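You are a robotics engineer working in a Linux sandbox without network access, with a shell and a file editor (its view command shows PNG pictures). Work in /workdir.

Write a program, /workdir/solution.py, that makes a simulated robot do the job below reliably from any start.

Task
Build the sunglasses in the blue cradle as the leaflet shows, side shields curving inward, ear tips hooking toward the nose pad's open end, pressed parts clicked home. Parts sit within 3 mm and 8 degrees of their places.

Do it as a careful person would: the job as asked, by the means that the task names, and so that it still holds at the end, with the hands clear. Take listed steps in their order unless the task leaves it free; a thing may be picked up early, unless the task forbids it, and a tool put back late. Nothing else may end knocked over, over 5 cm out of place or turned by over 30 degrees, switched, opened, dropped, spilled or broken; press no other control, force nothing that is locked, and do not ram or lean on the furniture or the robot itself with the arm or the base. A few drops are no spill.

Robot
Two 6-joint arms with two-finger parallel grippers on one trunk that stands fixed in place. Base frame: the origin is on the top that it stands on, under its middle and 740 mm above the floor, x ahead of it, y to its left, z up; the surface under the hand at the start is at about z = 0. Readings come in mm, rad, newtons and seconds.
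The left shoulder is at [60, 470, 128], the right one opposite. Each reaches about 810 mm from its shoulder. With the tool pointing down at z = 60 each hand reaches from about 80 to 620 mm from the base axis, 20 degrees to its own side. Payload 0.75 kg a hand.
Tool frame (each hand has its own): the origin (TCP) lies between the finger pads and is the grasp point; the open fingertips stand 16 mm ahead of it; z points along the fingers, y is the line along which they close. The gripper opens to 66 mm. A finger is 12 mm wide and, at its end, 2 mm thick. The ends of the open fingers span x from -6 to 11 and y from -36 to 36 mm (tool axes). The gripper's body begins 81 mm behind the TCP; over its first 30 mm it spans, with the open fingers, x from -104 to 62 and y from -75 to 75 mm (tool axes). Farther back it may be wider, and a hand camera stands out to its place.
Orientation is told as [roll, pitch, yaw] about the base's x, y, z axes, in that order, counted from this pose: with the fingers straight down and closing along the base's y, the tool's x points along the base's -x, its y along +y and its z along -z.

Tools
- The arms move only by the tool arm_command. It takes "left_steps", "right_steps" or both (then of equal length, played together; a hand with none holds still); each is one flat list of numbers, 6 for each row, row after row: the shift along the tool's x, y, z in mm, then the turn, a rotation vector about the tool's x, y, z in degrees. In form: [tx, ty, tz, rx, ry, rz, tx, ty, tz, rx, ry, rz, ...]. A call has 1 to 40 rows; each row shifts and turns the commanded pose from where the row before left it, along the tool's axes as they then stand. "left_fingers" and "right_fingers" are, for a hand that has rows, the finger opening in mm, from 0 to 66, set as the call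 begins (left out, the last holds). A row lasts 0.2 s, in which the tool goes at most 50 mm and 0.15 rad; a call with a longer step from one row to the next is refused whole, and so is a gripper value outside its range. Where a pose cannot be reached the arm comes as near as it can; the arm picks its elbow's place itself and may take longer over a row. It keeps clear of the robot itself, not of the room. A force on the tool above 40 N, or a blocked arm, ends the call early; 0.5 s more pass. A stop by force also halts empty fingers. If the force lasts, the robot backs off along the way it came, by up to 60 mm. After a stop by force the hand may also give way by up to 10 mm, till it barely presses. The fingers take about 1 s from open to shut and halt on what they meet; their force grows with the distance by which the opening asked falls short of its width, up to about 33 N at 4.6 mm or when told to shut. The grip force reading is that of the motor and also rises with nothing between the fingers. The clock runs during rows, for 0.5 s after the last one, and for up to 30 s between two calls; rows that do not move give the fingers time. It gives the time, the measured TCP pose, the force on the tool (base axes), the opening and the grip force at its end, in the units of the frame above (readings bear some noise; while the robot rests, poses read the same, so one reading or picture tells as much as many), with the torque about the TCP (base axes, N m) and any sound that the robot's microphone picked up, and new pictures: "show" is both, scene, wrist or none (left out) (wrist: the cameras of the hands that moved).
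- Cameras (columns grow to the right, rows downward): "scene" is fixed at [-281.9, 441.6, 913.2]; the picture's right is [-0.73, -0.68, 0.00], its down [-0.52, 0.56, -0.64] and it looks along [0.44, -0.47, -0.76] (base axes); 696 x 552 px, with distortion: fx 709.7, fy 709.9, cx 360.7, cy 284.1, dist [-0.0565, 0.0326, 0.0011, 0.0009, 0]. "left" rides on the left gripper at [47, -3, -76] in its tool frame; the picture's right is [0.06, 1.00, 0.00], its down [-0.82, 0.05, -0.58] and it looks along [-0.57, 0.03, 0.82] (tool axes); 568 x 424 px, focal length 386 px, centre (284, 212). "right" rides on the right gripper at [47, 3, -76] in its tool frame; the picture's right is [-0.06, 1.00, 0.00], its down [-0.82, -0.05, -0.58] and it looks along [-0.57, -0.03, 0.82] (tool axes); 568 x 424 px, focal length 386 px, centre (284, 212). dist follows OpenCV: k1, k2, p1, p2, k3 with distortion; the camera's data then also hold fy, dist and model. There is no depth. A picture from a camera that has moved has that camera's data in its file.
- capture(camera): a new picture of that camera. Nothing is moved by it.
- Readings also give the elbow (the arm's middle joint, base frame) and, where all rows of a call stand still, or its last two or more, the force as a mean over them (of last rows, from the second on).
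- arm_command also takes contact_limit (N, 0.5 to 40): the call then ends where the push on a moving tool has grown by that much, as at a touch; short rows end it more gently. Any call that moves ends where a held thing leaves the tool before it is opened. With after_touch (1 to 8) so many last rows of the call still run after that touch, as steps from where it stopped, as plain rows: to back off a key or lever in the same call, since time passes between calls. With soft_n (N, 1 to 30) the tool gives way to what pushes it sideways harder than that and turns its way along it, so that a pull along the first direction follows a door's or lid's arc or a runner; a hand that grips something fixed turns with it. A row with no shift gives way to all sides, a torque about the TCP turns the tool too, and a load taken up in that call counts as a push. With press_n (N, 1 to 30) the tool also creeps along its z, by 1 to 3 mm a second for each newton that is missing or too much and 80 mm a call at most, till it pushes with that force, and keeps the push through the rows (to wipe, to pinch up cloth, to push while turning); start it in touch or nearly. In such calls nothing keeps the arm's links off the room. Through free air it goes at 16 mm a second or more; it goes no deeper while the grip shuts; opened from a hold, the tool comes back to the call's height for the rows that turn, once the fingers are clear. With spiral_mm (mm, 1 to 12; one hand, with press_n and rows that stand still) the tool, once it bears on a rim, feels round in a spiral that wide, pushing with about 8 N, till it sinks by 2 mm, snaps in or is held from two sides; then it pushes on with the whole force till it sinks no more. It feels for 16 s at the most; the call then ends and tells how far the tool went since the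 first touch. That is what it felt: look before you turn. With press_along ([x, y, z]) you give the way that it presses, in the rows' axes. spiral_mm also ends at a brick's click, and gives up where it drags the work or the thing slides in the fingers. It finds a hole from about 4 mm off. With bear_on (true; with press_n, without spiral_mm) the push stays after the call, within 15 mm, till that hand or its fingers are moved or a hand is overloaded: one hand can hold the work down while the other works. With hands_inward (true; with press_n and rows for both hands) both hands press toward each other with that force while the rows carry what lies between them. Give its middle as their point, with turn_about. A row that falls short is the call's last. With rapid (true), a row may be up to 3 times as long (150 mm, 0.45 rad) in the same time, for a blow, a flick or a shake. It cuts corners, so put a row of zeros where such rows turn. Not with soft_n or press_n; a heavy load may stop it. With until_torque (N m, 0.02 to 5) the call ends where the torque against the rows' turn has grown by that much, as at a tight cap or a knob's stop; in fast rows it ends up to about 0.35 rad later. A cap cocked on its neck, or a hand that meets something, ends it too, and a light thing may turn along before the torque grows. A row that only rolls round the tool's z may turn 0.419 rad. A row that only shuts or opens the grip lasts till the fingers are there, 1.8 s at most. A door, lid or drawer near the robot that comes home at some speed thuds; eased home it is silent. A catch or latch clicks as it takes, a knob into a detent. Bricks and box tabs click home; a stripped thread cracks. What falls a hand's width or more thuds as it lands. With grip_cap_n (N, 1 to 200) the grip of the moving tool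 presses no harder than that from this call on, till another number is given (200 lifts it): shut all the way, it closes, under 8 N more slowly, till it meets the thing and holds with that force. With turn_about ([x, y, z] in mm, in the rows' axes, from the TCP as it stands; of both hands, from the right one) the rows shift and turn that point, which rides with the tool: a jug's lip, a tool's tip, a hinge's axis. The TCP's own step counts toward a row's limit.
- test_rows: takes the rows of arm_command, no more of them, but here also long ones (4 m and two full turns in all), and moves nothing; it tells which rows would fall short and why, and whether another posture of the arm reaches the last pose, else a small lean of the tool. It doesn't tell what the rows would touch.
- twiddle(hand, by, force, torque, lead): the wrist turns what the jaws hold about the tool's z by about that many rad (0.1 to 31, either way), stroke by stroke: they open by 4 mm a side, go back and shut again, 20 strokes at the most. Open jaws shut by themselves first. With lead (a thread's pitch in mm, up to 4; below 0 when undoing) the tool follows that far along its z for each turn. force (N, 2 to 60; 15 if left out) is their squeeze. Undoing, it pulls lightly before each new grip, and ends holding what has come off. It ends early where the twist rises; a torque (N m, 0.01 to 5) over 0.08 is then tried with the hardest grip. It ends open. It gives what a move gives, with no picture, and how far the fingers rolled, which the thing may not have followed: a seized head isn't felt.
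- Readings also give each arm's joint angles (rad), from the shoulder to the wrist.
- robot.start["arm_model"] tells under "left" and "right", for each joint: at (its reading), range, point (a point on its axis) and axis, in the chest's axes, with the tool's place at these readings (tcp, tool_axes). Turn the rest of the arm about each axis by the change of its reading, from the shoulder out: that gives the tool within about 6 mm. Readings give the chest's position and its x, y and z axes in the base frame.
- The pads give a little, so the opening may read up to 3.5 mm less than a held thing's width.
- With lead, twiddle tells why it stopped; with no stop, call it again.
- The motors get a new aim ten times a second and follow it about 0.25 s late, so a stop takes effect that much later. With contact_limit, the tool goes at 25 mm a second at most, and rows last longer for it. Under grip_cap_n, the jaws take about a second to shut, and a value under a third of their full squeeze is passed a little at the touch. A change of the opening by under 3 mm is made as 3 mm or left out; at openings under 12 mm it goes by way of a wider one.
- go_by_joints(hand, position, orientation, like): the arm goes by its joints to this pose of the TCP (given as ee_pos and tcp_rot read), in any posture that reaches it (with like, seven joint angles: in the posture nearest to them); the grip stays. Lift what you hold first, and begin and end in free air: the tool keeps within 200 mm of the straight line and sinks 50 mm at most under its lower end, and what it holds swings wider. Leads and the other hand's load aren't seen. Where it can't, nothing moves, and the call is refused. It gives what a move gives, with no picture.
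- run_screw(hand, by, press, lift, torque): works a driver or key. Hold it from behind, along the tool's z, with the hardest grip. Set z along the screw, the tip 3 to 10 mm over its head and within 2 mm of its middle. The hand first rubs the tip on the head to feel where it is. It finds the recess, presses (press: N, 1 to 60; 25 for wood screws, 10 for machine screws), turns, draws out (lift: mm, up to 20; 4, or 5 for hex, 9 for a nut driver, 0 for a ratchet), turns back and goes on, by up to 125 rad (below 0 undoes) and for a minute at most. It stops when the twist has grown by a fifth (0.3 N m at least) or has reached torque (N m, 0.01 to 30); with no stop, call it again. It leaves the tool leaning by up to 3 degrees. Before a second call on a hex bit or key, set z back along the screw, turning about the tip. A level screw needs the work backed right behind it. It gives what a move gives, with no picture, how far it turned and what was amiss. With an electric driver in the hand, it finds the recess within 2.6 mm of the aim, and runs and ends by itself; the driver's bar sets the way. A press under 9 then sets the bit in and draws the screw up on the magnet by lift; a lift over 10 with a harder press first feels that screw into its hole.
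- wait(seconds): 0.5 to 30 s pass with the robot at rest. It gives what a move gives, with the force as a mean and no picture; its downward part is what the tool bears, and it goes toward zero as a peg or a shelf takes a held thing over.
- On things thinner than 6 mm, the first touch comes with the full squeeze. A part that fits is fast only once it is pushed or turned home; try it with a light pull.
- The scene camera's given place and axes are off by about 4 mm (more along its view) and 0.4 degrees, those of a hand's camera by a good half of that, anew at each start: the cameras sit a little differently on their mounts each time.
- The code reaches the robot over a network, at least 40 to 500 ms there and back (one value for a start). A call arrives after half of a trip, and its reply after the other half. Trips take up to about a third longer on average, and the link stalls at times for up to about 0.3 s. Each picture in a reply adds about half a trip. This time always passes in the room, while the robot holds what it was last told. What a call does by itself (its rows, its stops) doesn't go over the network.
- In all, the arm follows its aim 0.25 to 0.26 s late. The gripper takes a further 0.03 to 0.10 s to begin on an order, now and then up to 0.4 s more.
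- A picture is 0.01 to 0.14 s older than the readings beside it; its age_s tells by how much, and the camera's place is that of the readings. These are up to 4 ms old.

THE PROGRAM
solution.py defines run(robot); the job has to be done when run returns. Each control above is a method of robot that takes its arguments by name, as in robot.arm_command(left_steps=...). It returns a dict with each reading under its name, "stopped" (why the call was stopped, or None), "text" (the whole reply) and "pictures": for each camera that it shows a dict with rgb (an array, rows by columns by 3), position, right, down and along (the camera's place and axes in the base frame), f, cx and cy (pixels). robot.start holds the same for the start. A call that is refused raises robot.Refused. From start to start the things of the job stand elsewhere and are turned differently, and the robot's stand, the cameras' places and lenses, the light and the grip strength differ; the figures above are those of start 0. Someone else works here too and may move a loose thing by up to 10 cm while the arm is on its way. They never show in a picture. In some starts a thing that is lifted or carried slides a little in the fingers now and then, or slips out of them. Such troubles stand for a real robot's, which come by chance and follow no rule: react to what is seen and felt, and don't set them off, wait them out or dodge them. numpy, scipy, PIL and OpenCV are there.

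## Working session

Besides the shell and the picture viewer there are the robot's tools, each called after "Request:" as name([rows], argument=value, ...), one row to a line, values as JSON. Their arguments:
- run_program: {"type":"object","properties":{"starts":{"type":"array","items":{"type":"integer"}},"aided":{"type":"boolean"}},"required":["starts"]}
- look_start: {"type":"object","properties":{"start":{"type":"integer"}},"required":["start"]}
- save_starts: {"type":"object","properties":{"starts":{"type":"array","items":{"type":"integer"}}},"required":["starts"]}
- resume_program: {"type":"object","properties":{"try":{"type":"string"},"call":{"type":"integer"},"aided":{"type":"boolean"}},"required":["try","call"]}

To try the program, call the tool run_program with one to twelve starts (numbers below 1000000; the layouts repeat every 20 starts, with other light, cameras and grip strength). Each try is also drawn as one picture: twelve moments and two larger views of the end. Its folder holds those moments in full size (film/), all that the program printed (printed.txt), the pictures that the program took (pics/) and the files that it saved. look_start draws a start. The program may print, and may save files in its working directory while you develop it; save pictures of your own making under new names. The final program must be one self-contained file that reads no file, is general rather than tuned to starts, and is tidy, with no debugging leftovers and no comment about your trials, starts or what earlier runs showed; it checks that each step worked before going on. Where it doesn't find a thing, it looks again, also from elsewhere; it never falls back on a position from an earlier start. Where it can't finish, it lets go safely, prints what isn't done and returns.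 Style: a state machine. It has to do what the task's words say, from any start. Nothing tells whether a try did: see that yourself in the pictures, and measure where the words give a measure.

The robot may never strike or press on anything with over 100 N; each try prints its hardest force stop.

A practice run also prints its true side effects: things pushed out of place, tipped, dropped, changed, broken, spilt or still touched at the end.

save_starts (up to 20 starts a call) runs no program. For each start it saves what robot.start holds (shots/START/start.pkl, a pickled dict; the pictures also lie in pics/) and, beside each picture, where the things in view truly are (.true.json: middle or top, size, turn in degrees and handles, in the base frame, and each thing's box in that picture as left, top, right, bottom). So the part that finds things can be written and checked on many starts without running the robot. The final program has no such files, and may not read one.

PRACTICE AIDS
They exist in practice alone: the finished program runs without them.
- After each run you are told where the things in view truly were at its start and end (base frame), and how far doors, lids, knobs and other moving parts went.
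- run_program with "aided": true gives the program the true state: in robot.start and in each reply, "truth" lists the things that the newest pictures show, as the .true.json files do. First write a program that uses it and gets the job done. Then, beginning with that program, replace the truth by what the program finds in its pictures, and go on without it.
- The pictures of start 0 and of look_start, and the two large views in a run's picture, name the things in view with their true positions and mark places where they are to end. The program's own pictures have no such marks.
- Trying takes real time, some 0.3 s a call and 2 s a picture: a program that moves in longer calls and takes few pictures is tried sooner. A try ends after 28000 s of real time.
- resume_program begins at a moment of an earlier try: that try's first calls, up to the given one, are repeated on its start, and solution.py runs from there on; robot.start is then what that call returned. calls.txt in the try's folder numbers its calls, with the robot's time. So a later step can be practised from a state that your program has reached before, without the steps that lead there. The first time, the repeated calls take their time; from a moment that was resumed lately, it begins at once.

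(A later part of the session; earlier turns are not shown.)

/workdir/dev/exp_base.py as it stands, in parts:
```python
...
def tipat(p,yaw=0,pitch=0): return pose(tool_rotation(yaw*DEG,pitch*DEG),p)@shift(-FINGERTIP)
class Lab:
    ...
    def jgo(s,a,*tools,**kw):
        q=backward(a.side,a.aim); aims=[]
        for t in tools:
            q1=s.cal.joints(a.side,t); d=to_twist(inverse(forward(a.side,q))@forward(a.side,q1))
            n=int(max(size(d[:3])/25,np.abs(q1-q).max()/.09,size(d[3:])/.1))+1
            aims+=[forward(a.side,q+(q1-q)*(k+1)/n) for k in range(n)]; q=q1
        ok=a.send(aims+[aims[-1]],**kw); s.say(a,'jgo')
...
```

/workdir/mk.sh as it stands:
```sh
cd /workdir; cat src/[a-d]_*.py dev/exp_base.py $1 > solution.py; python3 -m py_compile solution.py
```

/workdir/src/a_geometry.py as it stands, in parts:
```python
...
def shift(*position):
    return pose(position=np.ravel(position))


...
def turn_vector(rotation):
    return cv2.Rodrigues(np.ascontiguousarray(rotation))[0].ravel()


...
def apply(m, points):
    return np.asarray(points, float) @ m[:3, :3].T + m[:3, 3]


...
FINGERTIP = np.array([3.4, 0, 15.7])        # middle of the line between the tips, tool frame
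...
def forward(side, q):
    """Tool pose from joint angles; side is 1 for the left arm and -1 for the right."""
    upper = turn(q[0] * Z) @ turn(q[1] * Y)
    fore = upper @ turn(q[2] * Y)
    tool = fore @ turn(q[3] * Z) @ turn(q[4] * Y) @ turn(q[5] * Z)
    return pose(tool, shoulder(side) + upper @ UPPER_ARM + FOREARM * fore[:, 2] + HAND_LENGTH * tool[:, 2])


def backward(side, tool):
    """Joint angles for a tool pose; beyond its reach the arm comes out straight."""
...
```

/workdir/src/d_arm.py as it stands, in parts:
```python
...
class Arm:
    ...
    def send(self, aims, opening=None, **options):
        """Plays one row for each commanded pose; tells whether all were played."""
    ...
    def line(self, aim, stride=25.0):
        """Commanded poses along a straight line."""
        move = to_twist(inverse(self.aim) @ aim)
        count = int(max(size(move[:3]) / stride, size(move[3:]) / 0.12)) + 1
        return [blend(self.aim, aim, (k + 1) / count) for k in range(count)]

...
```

View /tmp/m.png

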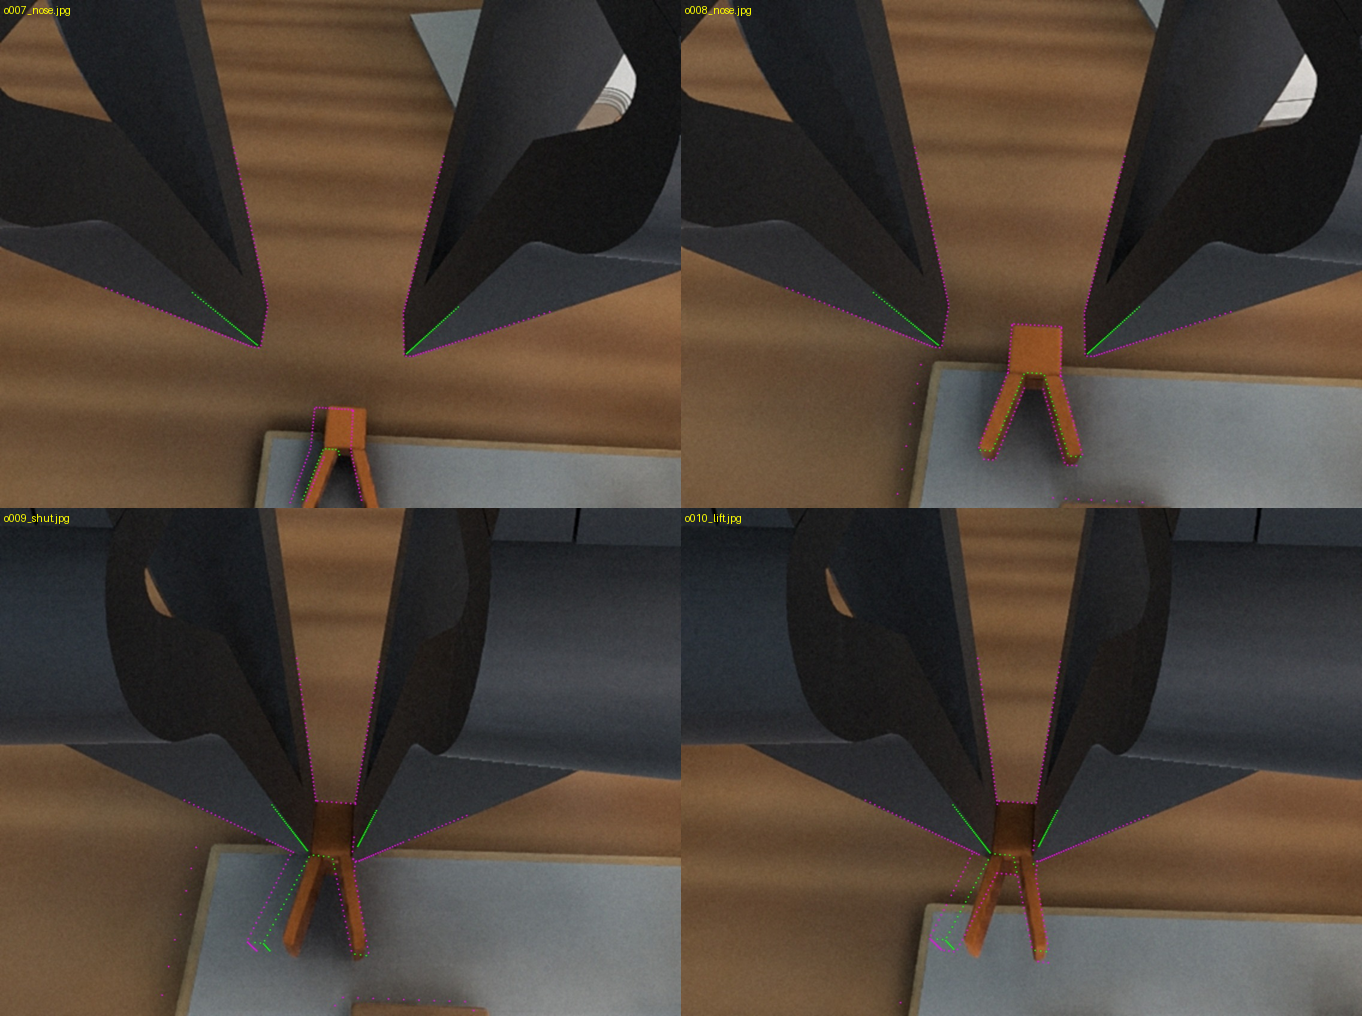

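```bash
cd /workdir; cat > dev/e6.py <<'EOF'
FR=np.array([2.5,12,4,2,3,1])*1e-3
def jac(side,q,point):
    T=forward(side,q); J=np.zeros((6,6))
    for k in range(6):
        U=forward(side,q+1e-5*np.eye(6)[k]); J[:3,k]=(apply(U,point)-apply(T,point))/1e-5; J[3:,k]=turn_vector(U[:3,:3]@T[:3,:3].T)/1e-5 if 0 else (lambda M:np.array([M[2,1],M[0,2],M[1,0]]))(U[:3,:3]@T[:3,:3].T)/1e-5
    return J
def run(robot):
    L=Lab(robot); a=L.arms['right']; D=[]
    st=dict(b=np.zeros(6))
    def lagq(): return backward(a.side,a.aim)-backward(a.side,a.reading)
    def rec(tag,T=None):
        q=backward(a.side,a.reading); J=jac(a.side,q,np.zeros(3)); tau=J[:3].T@a.force/1e3+J[3:].T@np.array(a.reply['right_wrist_torque'])
        st['b']=np.clip(st['b'],lagq()-FR,lagq()+FR)
        D.append((tag,q,lagq(),tau,a.force))
        print(f"{tag:6s}",'err',(apply(a.reading,FINGERTIP)-apply(T,FINGERTIP)).round(1) if T is not None else apply(a.reading,FINGERTIP).round(1),'lag',(lagq()*1e3).round(0),'b',(st['b']*1e3).round(0),'tau',tau.round(1),'F',a.force)
    def comp(T,n=1,eps=.003):
        q=backward(a.side,a.reading); g=backward(a.side,T); d=g-q; p=lagq()-st['b']
        p=p+(FR*np.sign(d)-p)*np.minimum(1,abs(d)/eps)
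        a.send([forward(a.side,q+d*(k+1)/n+st['b']+p) for k in range(n)])
    for P,yaw in(([195,40,150],0),([150,-300,60],90)):
        L.jgo(a,tipat(np.array(P)+[0,0,100],yaw),opening=0); L.jgo(a,tipat(np.array(P)+[0,0,20],yaw)); rec('start')
        for d,n in (([0,0,8],2),([0,0,2],1),([0,0,2],1),([0,0,2],1),([0,0,0],1),([0,0,0],1),([0,0,0],1),([0,0,5],2),([0,0,12],2),([0,0,30],3),([0,0,10],3),([0,0,4],2),([1,0,4],1),([1,0,4],1),([1,1,4],1),([1,1,4],1),([0,0,4],1),([0,0,4],1),([0,0,2],1),([0,0,0],1),([0,0,-2],1)):
            T=tipat(np.array(P)+d,yaw); comp(T,n); rec(str(d).replace(' ',''),T)
    for P in([150,-330,0],[330,-330,0]):
        L.jgo(a,tipat(np.array(P)+[0,0,60],90)); L.jgo(a,tipat(np.array(P)+[0,0,10],90)); rec('hover')
        for k in range(14):
            a.send(a.line(shift(0,0,-3)@a.aim,2)); rec('press')
            if a.force[2]>25: break
        for d in([4,0,0],[4,0,0],[-16,0,0],[8,4,0],[0,-8,0]):
            a.send(a.line(shift(*d)@a.aim,2)); rec('side')
        L.jgo(a,tipat(np.array(P)+[0,0,60],90))
    pickle.dump(D,open('d.pkl','wb'))
EOF
sh mk.sh dev/e6.py
```

```text
(no output)
```

Request:
run_program(starts=[0], aided=true)

```text
start 0: the program ran to its end; ended at 98 s after 75 calls; force stops 3, the hardest at 50 N; side effects: none; picture: runs/015_start0/film.png
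truly, at the start (base frame, mm): black side shield middle [132.0, 35.0, 20.0], turned 50.0 degrees; black side shield middle [261.0, 64.0, 20.0], turned 47.0 degrees; brown lens middle [120.0, 100.0, 23.0], turned -90.0 degrees; red temple arm middle [230.0, -163.0, 59.0], turned -90.0 degrees; yellow ear tip middle [222.0, 175.0, 39.0], turned -90.0 degrees; brown lens middle [120.0, -160.0, 23.0], turned -90.0 degrees; blue temple arm middle [230.0, 107.0, 59.0], turned -90.0 degrees; green ear tip middle [222.0, -235.0, 39.0], turned -90.0 degrees; orange nose pad middle [265.0, 193.0, 14.0], turned -91.0 degrees; white frame front middle [195.0, -30.0, 24.0], turned -90.0 degrees; sunglasses board middle [175.0, -30.0, 17.0], turned -90.0 degrees; sunglasses leaflet middle [514.0, -69.0, 133.0], turned -79.0 degrees
truly, at the end (base frame, mm): black side shield middle [132.0, 35.0, 20.0], turned 50.0 degrees; black side shield middle [261.0, 64.0, 20.0], turned 47.0 degrees; brown lens middle [120.0, 100.0, 23.0], turned -90.0 degrees; red temple arm middle [230.0, -163.0, 59.0], turned -90.0 degrees; yellow ear tip middle [222.0, 175.0, 39.0], turned -90.0 degrees; brown lens middle [120.0, -160.0, 23.0], turned -90.0 degrees; blue temple arm middle [230.0, 107.0, 59.0], turned -90.0 degrees; green ear tip middle [222.0, -235.0, 39.0], turned -90.0 degrees; orange nose pad middle [265.0, 193.0, 14.0], turned -91.0 degrees; sunglasses leaflet middle [514.0, -69.0, 133.0], turned -79.0 degrees; white frame front middle [195.0, -30.0, 24.0], turned -90.0 degrees; sunglasses board middle [175.0, -30.0, 17.0], turned -90.0 degrees
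   0.2] lag [ -9.  -6.   5.   1.  -2. -10.] b [-10.   6.   1.   2.  -5.  -9.] tau [-0.1 -0.3 -2.6  0.2 -1.5  0.1] F [ 4.1  7.  -2.9]
jgo          t=76.1 tip [ 146.98 -333.03   55.91] lag [2.9 3.  4.1] F [ 1.2  1.8 -6.8] gap 0.0 gf 0.1  ['stops so far: 2, the hardest at 50 N']
jgo          t=78.8 tip [ 325.64 -330.3    57.1 ] lag [4.2 0.3 2.9] F [-7.7 -3.   2.2] gap 0.0 gf 0.2  ['stops so far: 2, the hardest at 50 N']
jgo          t=80.4 tip [ 328.94 -329.02   13.28] lag [ 1.1 -0.9 -3.3] F [1.7 1.  5.3] gap 0.0 gf 0.1  ['stops so far: 2, the hardest at 50 N']
hover  err [ 328.9 -329.    13.3] lag [-2. 12. -1. -5. -6.  4.] b [-5.  6.  1. -3. -5.  3.] tau [ 0.1 -1.4 -1.6 -0.1 -0.  -0.1] F [1.7 1.  5.3]
press  err [ 329.8 -328.7    9.6] lag [-1.  6.  3. -6. -7.  6.] b [-3.  6.  1. -4. -5.  5.] tau [-0.  -1.3 -1.  -0.2  0.3 -0.1] F [0.7 0.  5.2]
press  err [ 329.6 -328.6    5.9] lag [-2.  6.  0. -5. -2.  4.] b [-3.  6.  1. -4. -5.  5.] tau [ 0.  -1.4 -1.2 -0.1  0.2 -0. ] F [0.9 0.5 5.5]
press  err [ 329.7 -328.7    2.5] lag [-1.  4.  1. -6. -3.  8.] b [-3.  6.  1. -4. -5.  7.] tau [ 0.3 -0.8 -0.3 -0.   0.5 -0. ] F [-0.7  0.4  4. ]
press  err [ 330.4 -328.7    0.2] lag [ 1.  5.  3. -8. -4. 12.] b [-2.  6.  1. -6. -5. 11.] tau [ 0.1 -1.6 -1.2 -0.1  0.3 -0.1] F [0.4 0.3 6.4]
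press  err [ 330.7 -328.7   -0.2] lag [  1.  12.   5.  -7. -11.  10.] b [-2.  6.  1. -6. -8. 11.] tau [ 0.2 -5.6 -2.9 -0.1  1.1 -0.1] F [-2.8 -0.9 21.2]
press  err [ 330.7 -328.7   -0.3] lag [  1.  20.   7.  -7. -21.   8.] b [ -2.   8.   3.  -6. -18.   9.] tau [-0.2 -8.4 -3.9 -0.3  1.8  0. ] F [-4.7 -3.2 31.6]
side   err [ 330.6 -328.7   -0.3] lag [ -5.  29.  -6.  -7. -17.  -1.] b [ -3.  17.  -2.  -6. -18.   0.] tau [-0.1 -7.3  1.4 -0.2  4.   0. ] F [-17.8  -9.7  31.2]
side   err [ 330.7 -328.8   -0.1] lag [0. 0. 0. 0. 0. 0.] b [-2. 12. -2. -2. -3.  0.] tau [ 0.3 -1.2 -2.   0.  -0.4 -0. ] F [2.9 2.6 3.6]
side   err [ 319.  -329.9    0.1] lag [11. -3.  5. -1.  7. 11.] b [ 8.  9.  1. -2.  4. 10.] tau [-0.3 -1.1 -4.4 -0.1 -1.9  0. ] F [10.3  4.5  0.8]
side   err [ 321.5 -328.4    0.2] lag [  7.  10. -13.   3.   6.   1.] b [ 8.  9. -9.  1.  4.  2.] tau [-0.3  0.5  3.1 -0.1  1.5 -0. ] F [-7.3 -5.1  0.8]
side   err [ 321.6 -328.2    0.1] lag [-13.  -0.   1.  -5.   3.  -4.] b [-10.   9.  -3.  -3.   4.  -3.] tau [ 0.8 -1.5 -3.   0.6 -1.   0.1] F [3.8 5.4 3.4]
jgo          t=97.4 tip [ 326.48 -331.21   53.22] lag [3.4 1.1 6.8] F [ 0.8  0.5 -7.6] gap 0.0 gf 0.0  ['stops so far: 3, the hardest at 50 N']
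```

```bash
cd /workdir; grep -v jgo runs/015_start0/printed.txt | cut -c1-200 | tr -s ' ' | sed 's/\. / /g; s/\.\]/]/g'
```

```text
start err [195.6 39.6 160.6] lag [ -0 -16 -4 4 -1 5] b [ 0 -4 0 2 0 4] tau [ 0.1 -2.1 -5.8 0.1 -5.2 -0.1] F [ 7.3 27.2 7.2]
[0,0,8] err [-0.3 -0.1 -2 ] lag [ -1 -22 9 4 -9 2] b [ 0 -10 5 2 -6 3] tau [ 0.3 -1.8 -5.6 -0 -5 0 ] F [ 6.5 25.9 6.3]
[0,0,2] err [-0.1 -0.4 0.8] lag [ -1 -21 8 3 -10 0] b [ 0 -10 5 2 -7 1] tau [-0.2 -1.4 -5.6 -0.1 -5 0 ] F [ 7.5 26.1 5.5]
[0,0,2] err [ 0.3 0.8 -1.1] lag [-1 -5 -1 4 1 -2] b [ 0 -10 3 2 -2 -1] tau [ 0.1 -0.5 -1.8 0 -1.7 0 ] F [1.9 8.2 1.5]
[0,0,2] err [-0.2 -0.4 -1.1] lag [ -2 5 -12 6 8 -5] b [ 0 -7 -8 4 5 -4] tau [-0.1 2 3.2 0 2 -0 ] F [ -2.8 -11.4 -5.4]
[0,0,0] err [-0.2 -0.3 1 ] lag [ -3 7 -12 8 6 -7] b [-1 -5 -8 6 5 -6] tau [-0.2 1 2.1 0 1.5 -0 ] F [-1.8 -8.4 -2.8]
[0,0,0] err [-0.5 0.3 1.7] lag [-3 8 -9 5 3 -1] b [-1 -4 -8 6 5 -2] tau [ 0.2 2.2 4.3 -0.1 3.3 0 ] F [ -5 -16.7 -5.8]
[0,0,0] err [-0.5 0.4 1.7] lag [-3 8 1 1 -0 4] b [-1 -4 -3 3 3 3] tau [ 0 -1.4 -1.3 0.1 -0.3 -0 ] F [0.9 3.4 3.7]
[0,0,5] err [ 1.1 -0.6 1.2] lag [-3 11 -8 7 5 3] b [-1 -1 -4 5 3 3] tau [ 0.2 2.5 5 0.2 3.8 -0 ] F [ -5.8 -20.1 -7.1]
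[0,0,12] err [-0.4 -0.4 -1.6] lag [ -3 13 -17 7 10 -0] b [ -1 1 -13 5 7 1] tau [ 0.2 2.4 4.1 -0.1 2.9 0 ] F [ -4.6 -15.6 -6.6]
[0,0,30] err [-0.3 1 1 ] lag [-4 4 4 5 -1 -3] b [-2 1 -0 5 2 -2] tau [-0.3 2.1 4.5 -0.2 4 0 ] F [ -5.2 -21.2 -7.5]
[0,0,10] err [-0.1 -0.2 -5.8] lag [ -4 -21 3 3 -2 -5] b [-2 -9 -0 5 1 -4] tau [-0 -0.9 -5.2 -0 -5.1 0 ] F [ 7.2 26.5 4.5]
[0,0,4] err [0.2 0.2 0.2] lag [ -2 -29 18 2 -13 -5] b [ -2 -17 14 4 -10 -4] tau [ 0.2 -1.1 -5.2 0.1 -4.9 -0 ] F [ 6.5 25.5 4.9]
[1,0,4] err [-0.1 0.2 -0.2] lag [ -3 -22 6 0 -2 -7] b [ -2 -17 10 2 -5 -6] tau [-0.1 -1.2 -5.4 0 -4.9 -0 ] F [ 7.2 25.5 5 ]
[1,0,4] err [ 0.4 -0.6 -0.2] lag [-2 2 -6 3 7 -2] b [ -2 -10 -2 2 4 -3] tau [ 0 1.3 1.7 0.1 0.9 -0 ] F [-1.6 -5.9 -3.7]
[1,1,4] err [ 0.9 -0.5 3.3] lag [ -0 10 -11 6 10 5] b [-2 -2 -7 4 7 4] tau [ 0 2.2 4.8 0.1 3.8 -0 ] F [ -5.4 -19.9 -6.6]
[1,1,4] err [ 0.3 -0.8 1 ] lag [ 0 14 -14 8 10 1] b [ -2 2 -10 6 7 2] tau [-0.1 1.4 3.7 -0.1 3.1 0 ] F [ -4.3 -15.9 -4.2]
[0,0,4] err [-0.1 0.6 -0.6] lag [ 2 -14 -1 4 2 -3] b [-1 -2 -5 6 5 -2] tau [-0.5 -1 -4.3 -0.3 -4 -0 ] F [ 6.7 20.7 4.3]
[0,0,4] err [-0.3 0.5 -2 ] lag [ 2 -16 -3 2 5 -5] b [-1 -4 -5 4 5 -4] tau [ 0.2 -1.8 -5.5 0.2 -4.7 -0 ] F [ 6.4 24.7 6 ]
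[0,0,2] err [-0.3 0.4 0.2] lag [ 1 -20 6 0 -3 -8] b [-1 -8 2 2 -0 -7] tau [-0.1 -1.2 -4.9 0.1 -4.5 0 ] F [ 6.4 23.4 4.8]
[0,0,0] err [-0.1 0.4 1 ] lag [ 1 -26 20 -1 -13 -3] b [ -1 -14 16 1 -10 -4] tau [-0 -1.5 -5 0.2 -4.4 -0 ] F [ 6.3 23.1 5.3]
[0,0,-2] err [ 0.1 -0.6 -1.8] lag [ -1 -19 2 6 -0 1] b [ -1 -14 6 4 -3 -0] tau [-0.4 -1.5 -5.7 -0 -5 -0.1] F [ 7.8 25.8 5.2]
start err [ 151.2 -298.1 80.8] lag [-1 6 -2 2 12 -1] b [-1 -6 2 4 9 -0] tau [ 0.1 -0.7 -0.9 -0.1 0.4 -0.1] F [-0.3 -0.4 5.3]
[0,0,8] err [-1 -2 -0.7] lag [-1 15 -3 4 8 -1] b [-1 3 1 4 9 -0] tau [ 0 -0.6 -1.1 -0.2 0.2 -0.1] F [0.6 0.5 4.9]
[0,0,2] err [-1.4 -3 -2.3] lag [-2 14 -3 6 5 -1] b [-1 3 1 4 8 -0] tau [-0.1 -0.3 -0.1 -0.2 0.5 -0.1] F [ 0 -1.6 3.1]
[0,0,2] err [-1.7 -1.7 -3.1] lag [ -5 1 -11 5 10 -7] b [-3 3 -7 4 8 -6] tau [ 0.1 0.8 2 0 0.9 -0 ] F [-2.1 -2.9 -2.2]
[0,0,2] err [-0.7 0.6 1 ] lag [ -4 1 -14 -2 14 -2] b [ -3 3 -10 -0 11 -3] tau [-0 1 1.1 -0.1 -0.4 0 ] F [ 0.5 0.9 -6.5]
[0,0,0] err [0.8 0.9 1 ] lag [ 1 17 -9 -5 9 5] b [ -1 5 -10 -3 11 4] tau [0.1 0.1 1.3 0.2 1.1 0 ] F [-2.8 -3.5 2 ]
[0,0,0] err [ 1.4 0.3 -0.5] lag [ 8 13 -6 -6 13 15] b [ 5 5 -10 -4 11 14] tau [ 0 -0.6 -1.8 0.1 -0.3 0 ] F [1.3 2.9 4.2]
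[0,0,0] err [-0.2 -0.5 0.5] lag [ 4 -4 -7 -1 12 -1] b [ 5 5 -10 -3 11 -0] tau [-0.3 0.8 0 -0 -1.2 0.1] F [ 2.7 3 -7 ]
[0,0,5] err [0.1 0.4 1 ] lag [ -2 -1 -15 4 16 -4] b [ 0 5 -11 2 13 -3] tau [ 0.1 1 0.9 -0.1 -0.7 -0.1] F [ 0.7 1.8 -7.4]
[0,0,12] err [0 1 1.5] lag [ -0 2 -16 -0 19 3] b [ 0 5 -12 2 16 2] tau [ 0.2 1.1 1.2 0 -0.6 -0.1] F [ 0 1.6 -7.7]
[0,0,30] err [-0.4 -0.7 2.2] lag [ 1 8 -19 0 17 2] b [ 0 5 -15 2 16 2] tau [-0.2 0.9 1.1 -0 -0.7 0.1] F [ 1.5 0.9 -6.9]
[0,0,10] err [-0.3 1.5 0.9] lag [-5 16 -7 1 13 -6] b [ -3 5 -11 2 16 -5] tau [ 0.1 -0.7 -0.9 0.2 0.4 0.1] F [-0.8 -0.1 5.2]
[0,0,4] err [0.2 0.6 0.7] lag [-5 14 -2 1 9 -5] b [-3 5 -6 2 12 -5] tau [ 0.1 -0.6 -1 0.2 0.4 0 ] F [-0.5 0.4 5.1]
[1,0,4] err [0.8 0.1 0.1] lag [-2 7 1 -0 6 -2] b [-3 5 -3 2 9 -3] tau [ 0.2 -0.8 -2.3 0.3 -0.9 0 ] F [0.9 4.6 3 ]
[1,0,4] err [ 0.9 -0.4 1.1] lag [ 5 -0 0 0 6 3] b [ 2 5 -3 2 9 2] tau [-0.2 -0.2 -2.6 -0.1 -1.2 0 ] F [4.4 6.6 1 ]
[1,1,4] err [-1.4 -0.8 -1.4] lag [ -1 14 -10 1 6 -2] b [ 2 5 -6 2 9 -1] tau [-0.4 0.7 2.9 -0.2 1.2 0 ] F [-1.5 -6.8 -2.6]
[1,1,4] err [-0.3 0.2 1.5] lag [ -1 10 -14 0 9 -0] b [ 1 5 -10 2 9 -1] tau [ 0.2 0.4 -0.9 0.1 -0.6 -0.1] F [ 1.2 4.5 -1.4]
[0,0,4] err [-0.3 0.8 1.1] lag [ 1 22 -12 -4 12 2] b [ 1 10 -10 -2 9 1] tau [-0 -0.2 0.4 0.1 0.1 0 ] F [-1 -1.9 0 ]
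[0,0,4] err [-0.3 0.4 -0 ] lag [ 2 22 -11 -7 13 5] b [ 1 10 -10 -5 10 4] tau [0.1 0 1.2 0.1 0.6 0 ] F [-2.2 -3.3 -0.1]
[0,0,2] err [ 0.5 -0.4 -0.1] lag [-1 13 0 -0 -1 -1] b [ 1 10 -4 -2 2 0] tau [-0.3 -0.5 -0.2 -0 0.7 0.1] F [ 0 -2.1 4.7]
[0,0,0] err [1.9 1.2 1.3] lag [-0 3 1 4 5 3] b [ 1 10 -3 2 2 2] tau [ 0.4 -0.1 -2.5 0.2 -1.2 -0 ] F [2.1 7.8 0.4]
[0,0,-2] err [ 0.6 0.8 -1.4] lag [ 7 15 1 -1 6 7] b [ 5 10 -3 1 3 6] tau [ 0 -0.6 -1.1 -0 0.1 0 ] F [0.4 0.8 4.3]
hover err [ 152 -326.3 12.8] lag [ 3 10 5 -5 4 10] b [ 5 10 1 -3 3 9] tau [ 0.2 -0.6 -0.8 -0.1 0.4 -0.1] F [-0.7 0 6.1]
press err [ 152.1 -326.1 9.9] lag [ 3 10 6 -5 3 10] b [ 5 10 2 -3 3 9] tau [ 0.1 -0.6 -1 -0.1 0.3 -0.1] F [0.2 0.5 5.3]
press err [ 152 -326.6 6.3] lag [ 4 10 3 -5 6 11] b [ 5 10 2 -3 3 10] tau [ 0.1 -0.7 -1.2 -0.1 0.2 -0.1] F [0.7 0.6 5.5]
press err [ 152.3 -326.2 3.2] lag [ 4 7 5 -5 7 11] b [ 5 10 2 -3 4 10] tau [ 0.2 -0.9 -1.5 -0 0.2 -0.1] F [-0.1 1 7 ]
press err [ 152.2 -326.2 0.4] lag [ 4 9 5 -6 5 11] b [ 5 10 2 -4 4 10] tau [-0.1 -0.8 -1.3 -0.3 0.2 -0.1] F [1.3 0.3 6 ]
press err [ 152.3 -326.4 -0.2] lag [ 4 18 9 -5 -9 10] b [ 5 10 5 -4 -6 10] tau [-0.2 -3.1 -3.2 -0.2 1 0 ] F [-0.4 -2.9 23.1]
press err [ 150.9 -326.4 0.1] lag [0 0 0 0 0 0] b [ 2 10 4 -2 -3 1] tau [0 0.3 1.3 0.2 1.1 0.1] F [-2.5 -2.7 2.6]
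press err [ 151.5 -325.9 0 ] lag [ 2 11 5 -0 -14 2] b [ 2 10 4 -2 -11 1] tau [ 0.3 -3.1 0.3 0.1 3.6 -0 ] F [ -9.5 -11.8 31.4]
side err [ 151.5 -326 0.1] lag [0 0 0 0 0 0] b [ 2 10 4 -2 -3 1] tau [-0.4 -0.5 0.1 -0.2 0.2 0.1] F [ 0.2 -2.9 2.7]
side err [ 151.6 -326 0.1] lag [-20 9 -8 1 -0 -19] b [-17 10 -4 -1 -3 -18] tau [ 0.7 -0 2.3 0.6 1.4 0 ] F [-8 -4.7 3.9]
side err [ 142.7 -325 0.4] lag [ 5 -4 5 9 4 -2] b [ 3 8 1 7 1 -3] tau [-0.4 -0.9 -3.4 -0.4 -1.6 -0 ] F [6.3 5.8 0.1]
side err [ 143.2 -325.4 -0 ] lag [-12 11 -10 -0 -11 -10] b [-10 8 -6 2 -8 -9] tau [ 0.7 -1.6 2.7 0.5 3.3 0 ] F [-11.7 -12.7 20.4]
side err [ 146.9 -328.5 0.2] lag [ -9 -6 5 1 -2 -10] b [-10 6 1 2 -5 -9] tau [-0.1 -0.3 -2.6 0.2 -1.5 0.1] F [ 4.1 7 -2.9]
hover err [ 328.9 -329 13.3] lag [-2 12 -1 -5 -6 4] b [-5 6 1 -3 -5 3] tau [ 0.1 -1.4 -1.6 -0.1 -0 -0.1] F [1.7 1 5.3]
press err [ 329.8 -328.7 9.6] lag [-1 6 3 -6 -7 6] b [-3 6 1 -4 -5 5] tau [-0 -1.3 -1 -0.2 0.3 -0.1] F [0.7 0 5.2]
press err [ 329.6 -328.6 5.9] lag [-2 6 0 -5 -2 4] b [-3 6 1 -4 -5 5] tau [ 0 -1.4 -1.2 -0.1 0.2 -0 ] F [0.9 0.5 5.5]
press err [ 329.7 -328.7 2.5] lag [-1 4 1 -6 -3 8] b [-3 6 1 -4 -5 7] tau [ 0.3 -0.8 -0.3 -0 0.5 -0 ] F [-0.7 0.4 4 ]
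press err [ 330.4 -328.7 0.2] lag [ 1 5 3 -8 -4 12] b [-2 6 1 -6 -5 11] tau [ 0.1 -1.6 -1.2 -0.1 0.3 -0.1] F [0.4 0.3 6.4]
press err [ 330.7 -328.7 -0.2] lag [ 1 12 5 -7 -11 10] b [-2 6 1 -6 -8 11] tau [ 0.2 -5.6 -2.9 -0.1 1.1 -0.1] F [-2.8 -0.9 21.2]
press err [ 330.7 -328.7 -0.3] lag [ 1 20 7 -7 -21 8] b [ -2 8 3 -6 -18 9] tau [-0.2 -8.4 -3.9 -0.3 1.8 0 ] F [-4.7 -3.2 31.6]
side err [ 330.6 -328.7 -0.3] lag [ -5 29 -6 -7 -17 -1] b [ -3 17 -2 -6 -18 0] tau [-0.1 -7.3 1.4 -0.2 4 0 ] F [-17.8 -9.7 31.2]
side err [ 330.7 -328.8 -0.1] lag [0 0 0 0 0 0] b [-2 12 -2 -2 -3 0] tau [ 0.3 -1.2 -2 0 -0.4 -0 ] F [2.9 2.6 3.6]
side err [ 319 -329.9 0.1] lag [11 -3 5 -1 7 11] b [ 8 9 1 -2 4 10] tau [-0.3 -1.1 -4.4 -0.1 -1.9 0 ] F [10.3 4.5 0.8]
side err [ 321.5 -328.4 0.2] lag [ 7 10 -13 3 6 1] b [ 8 9 -9 1 4 2] tau [-0.3 0.5 3.1 -0.1 1.5 -0 ] F [-7.3 -5.1 0.8]
side err [ 321.6 -328.2 0.1] lag [-13 -0 1 -5 3 -4] b [-10 9 -3 -3 4 -3] tau [ 0.8 -1.5 -3 0.6 -1 0.1] F [3.8 5.4 3.4]
```

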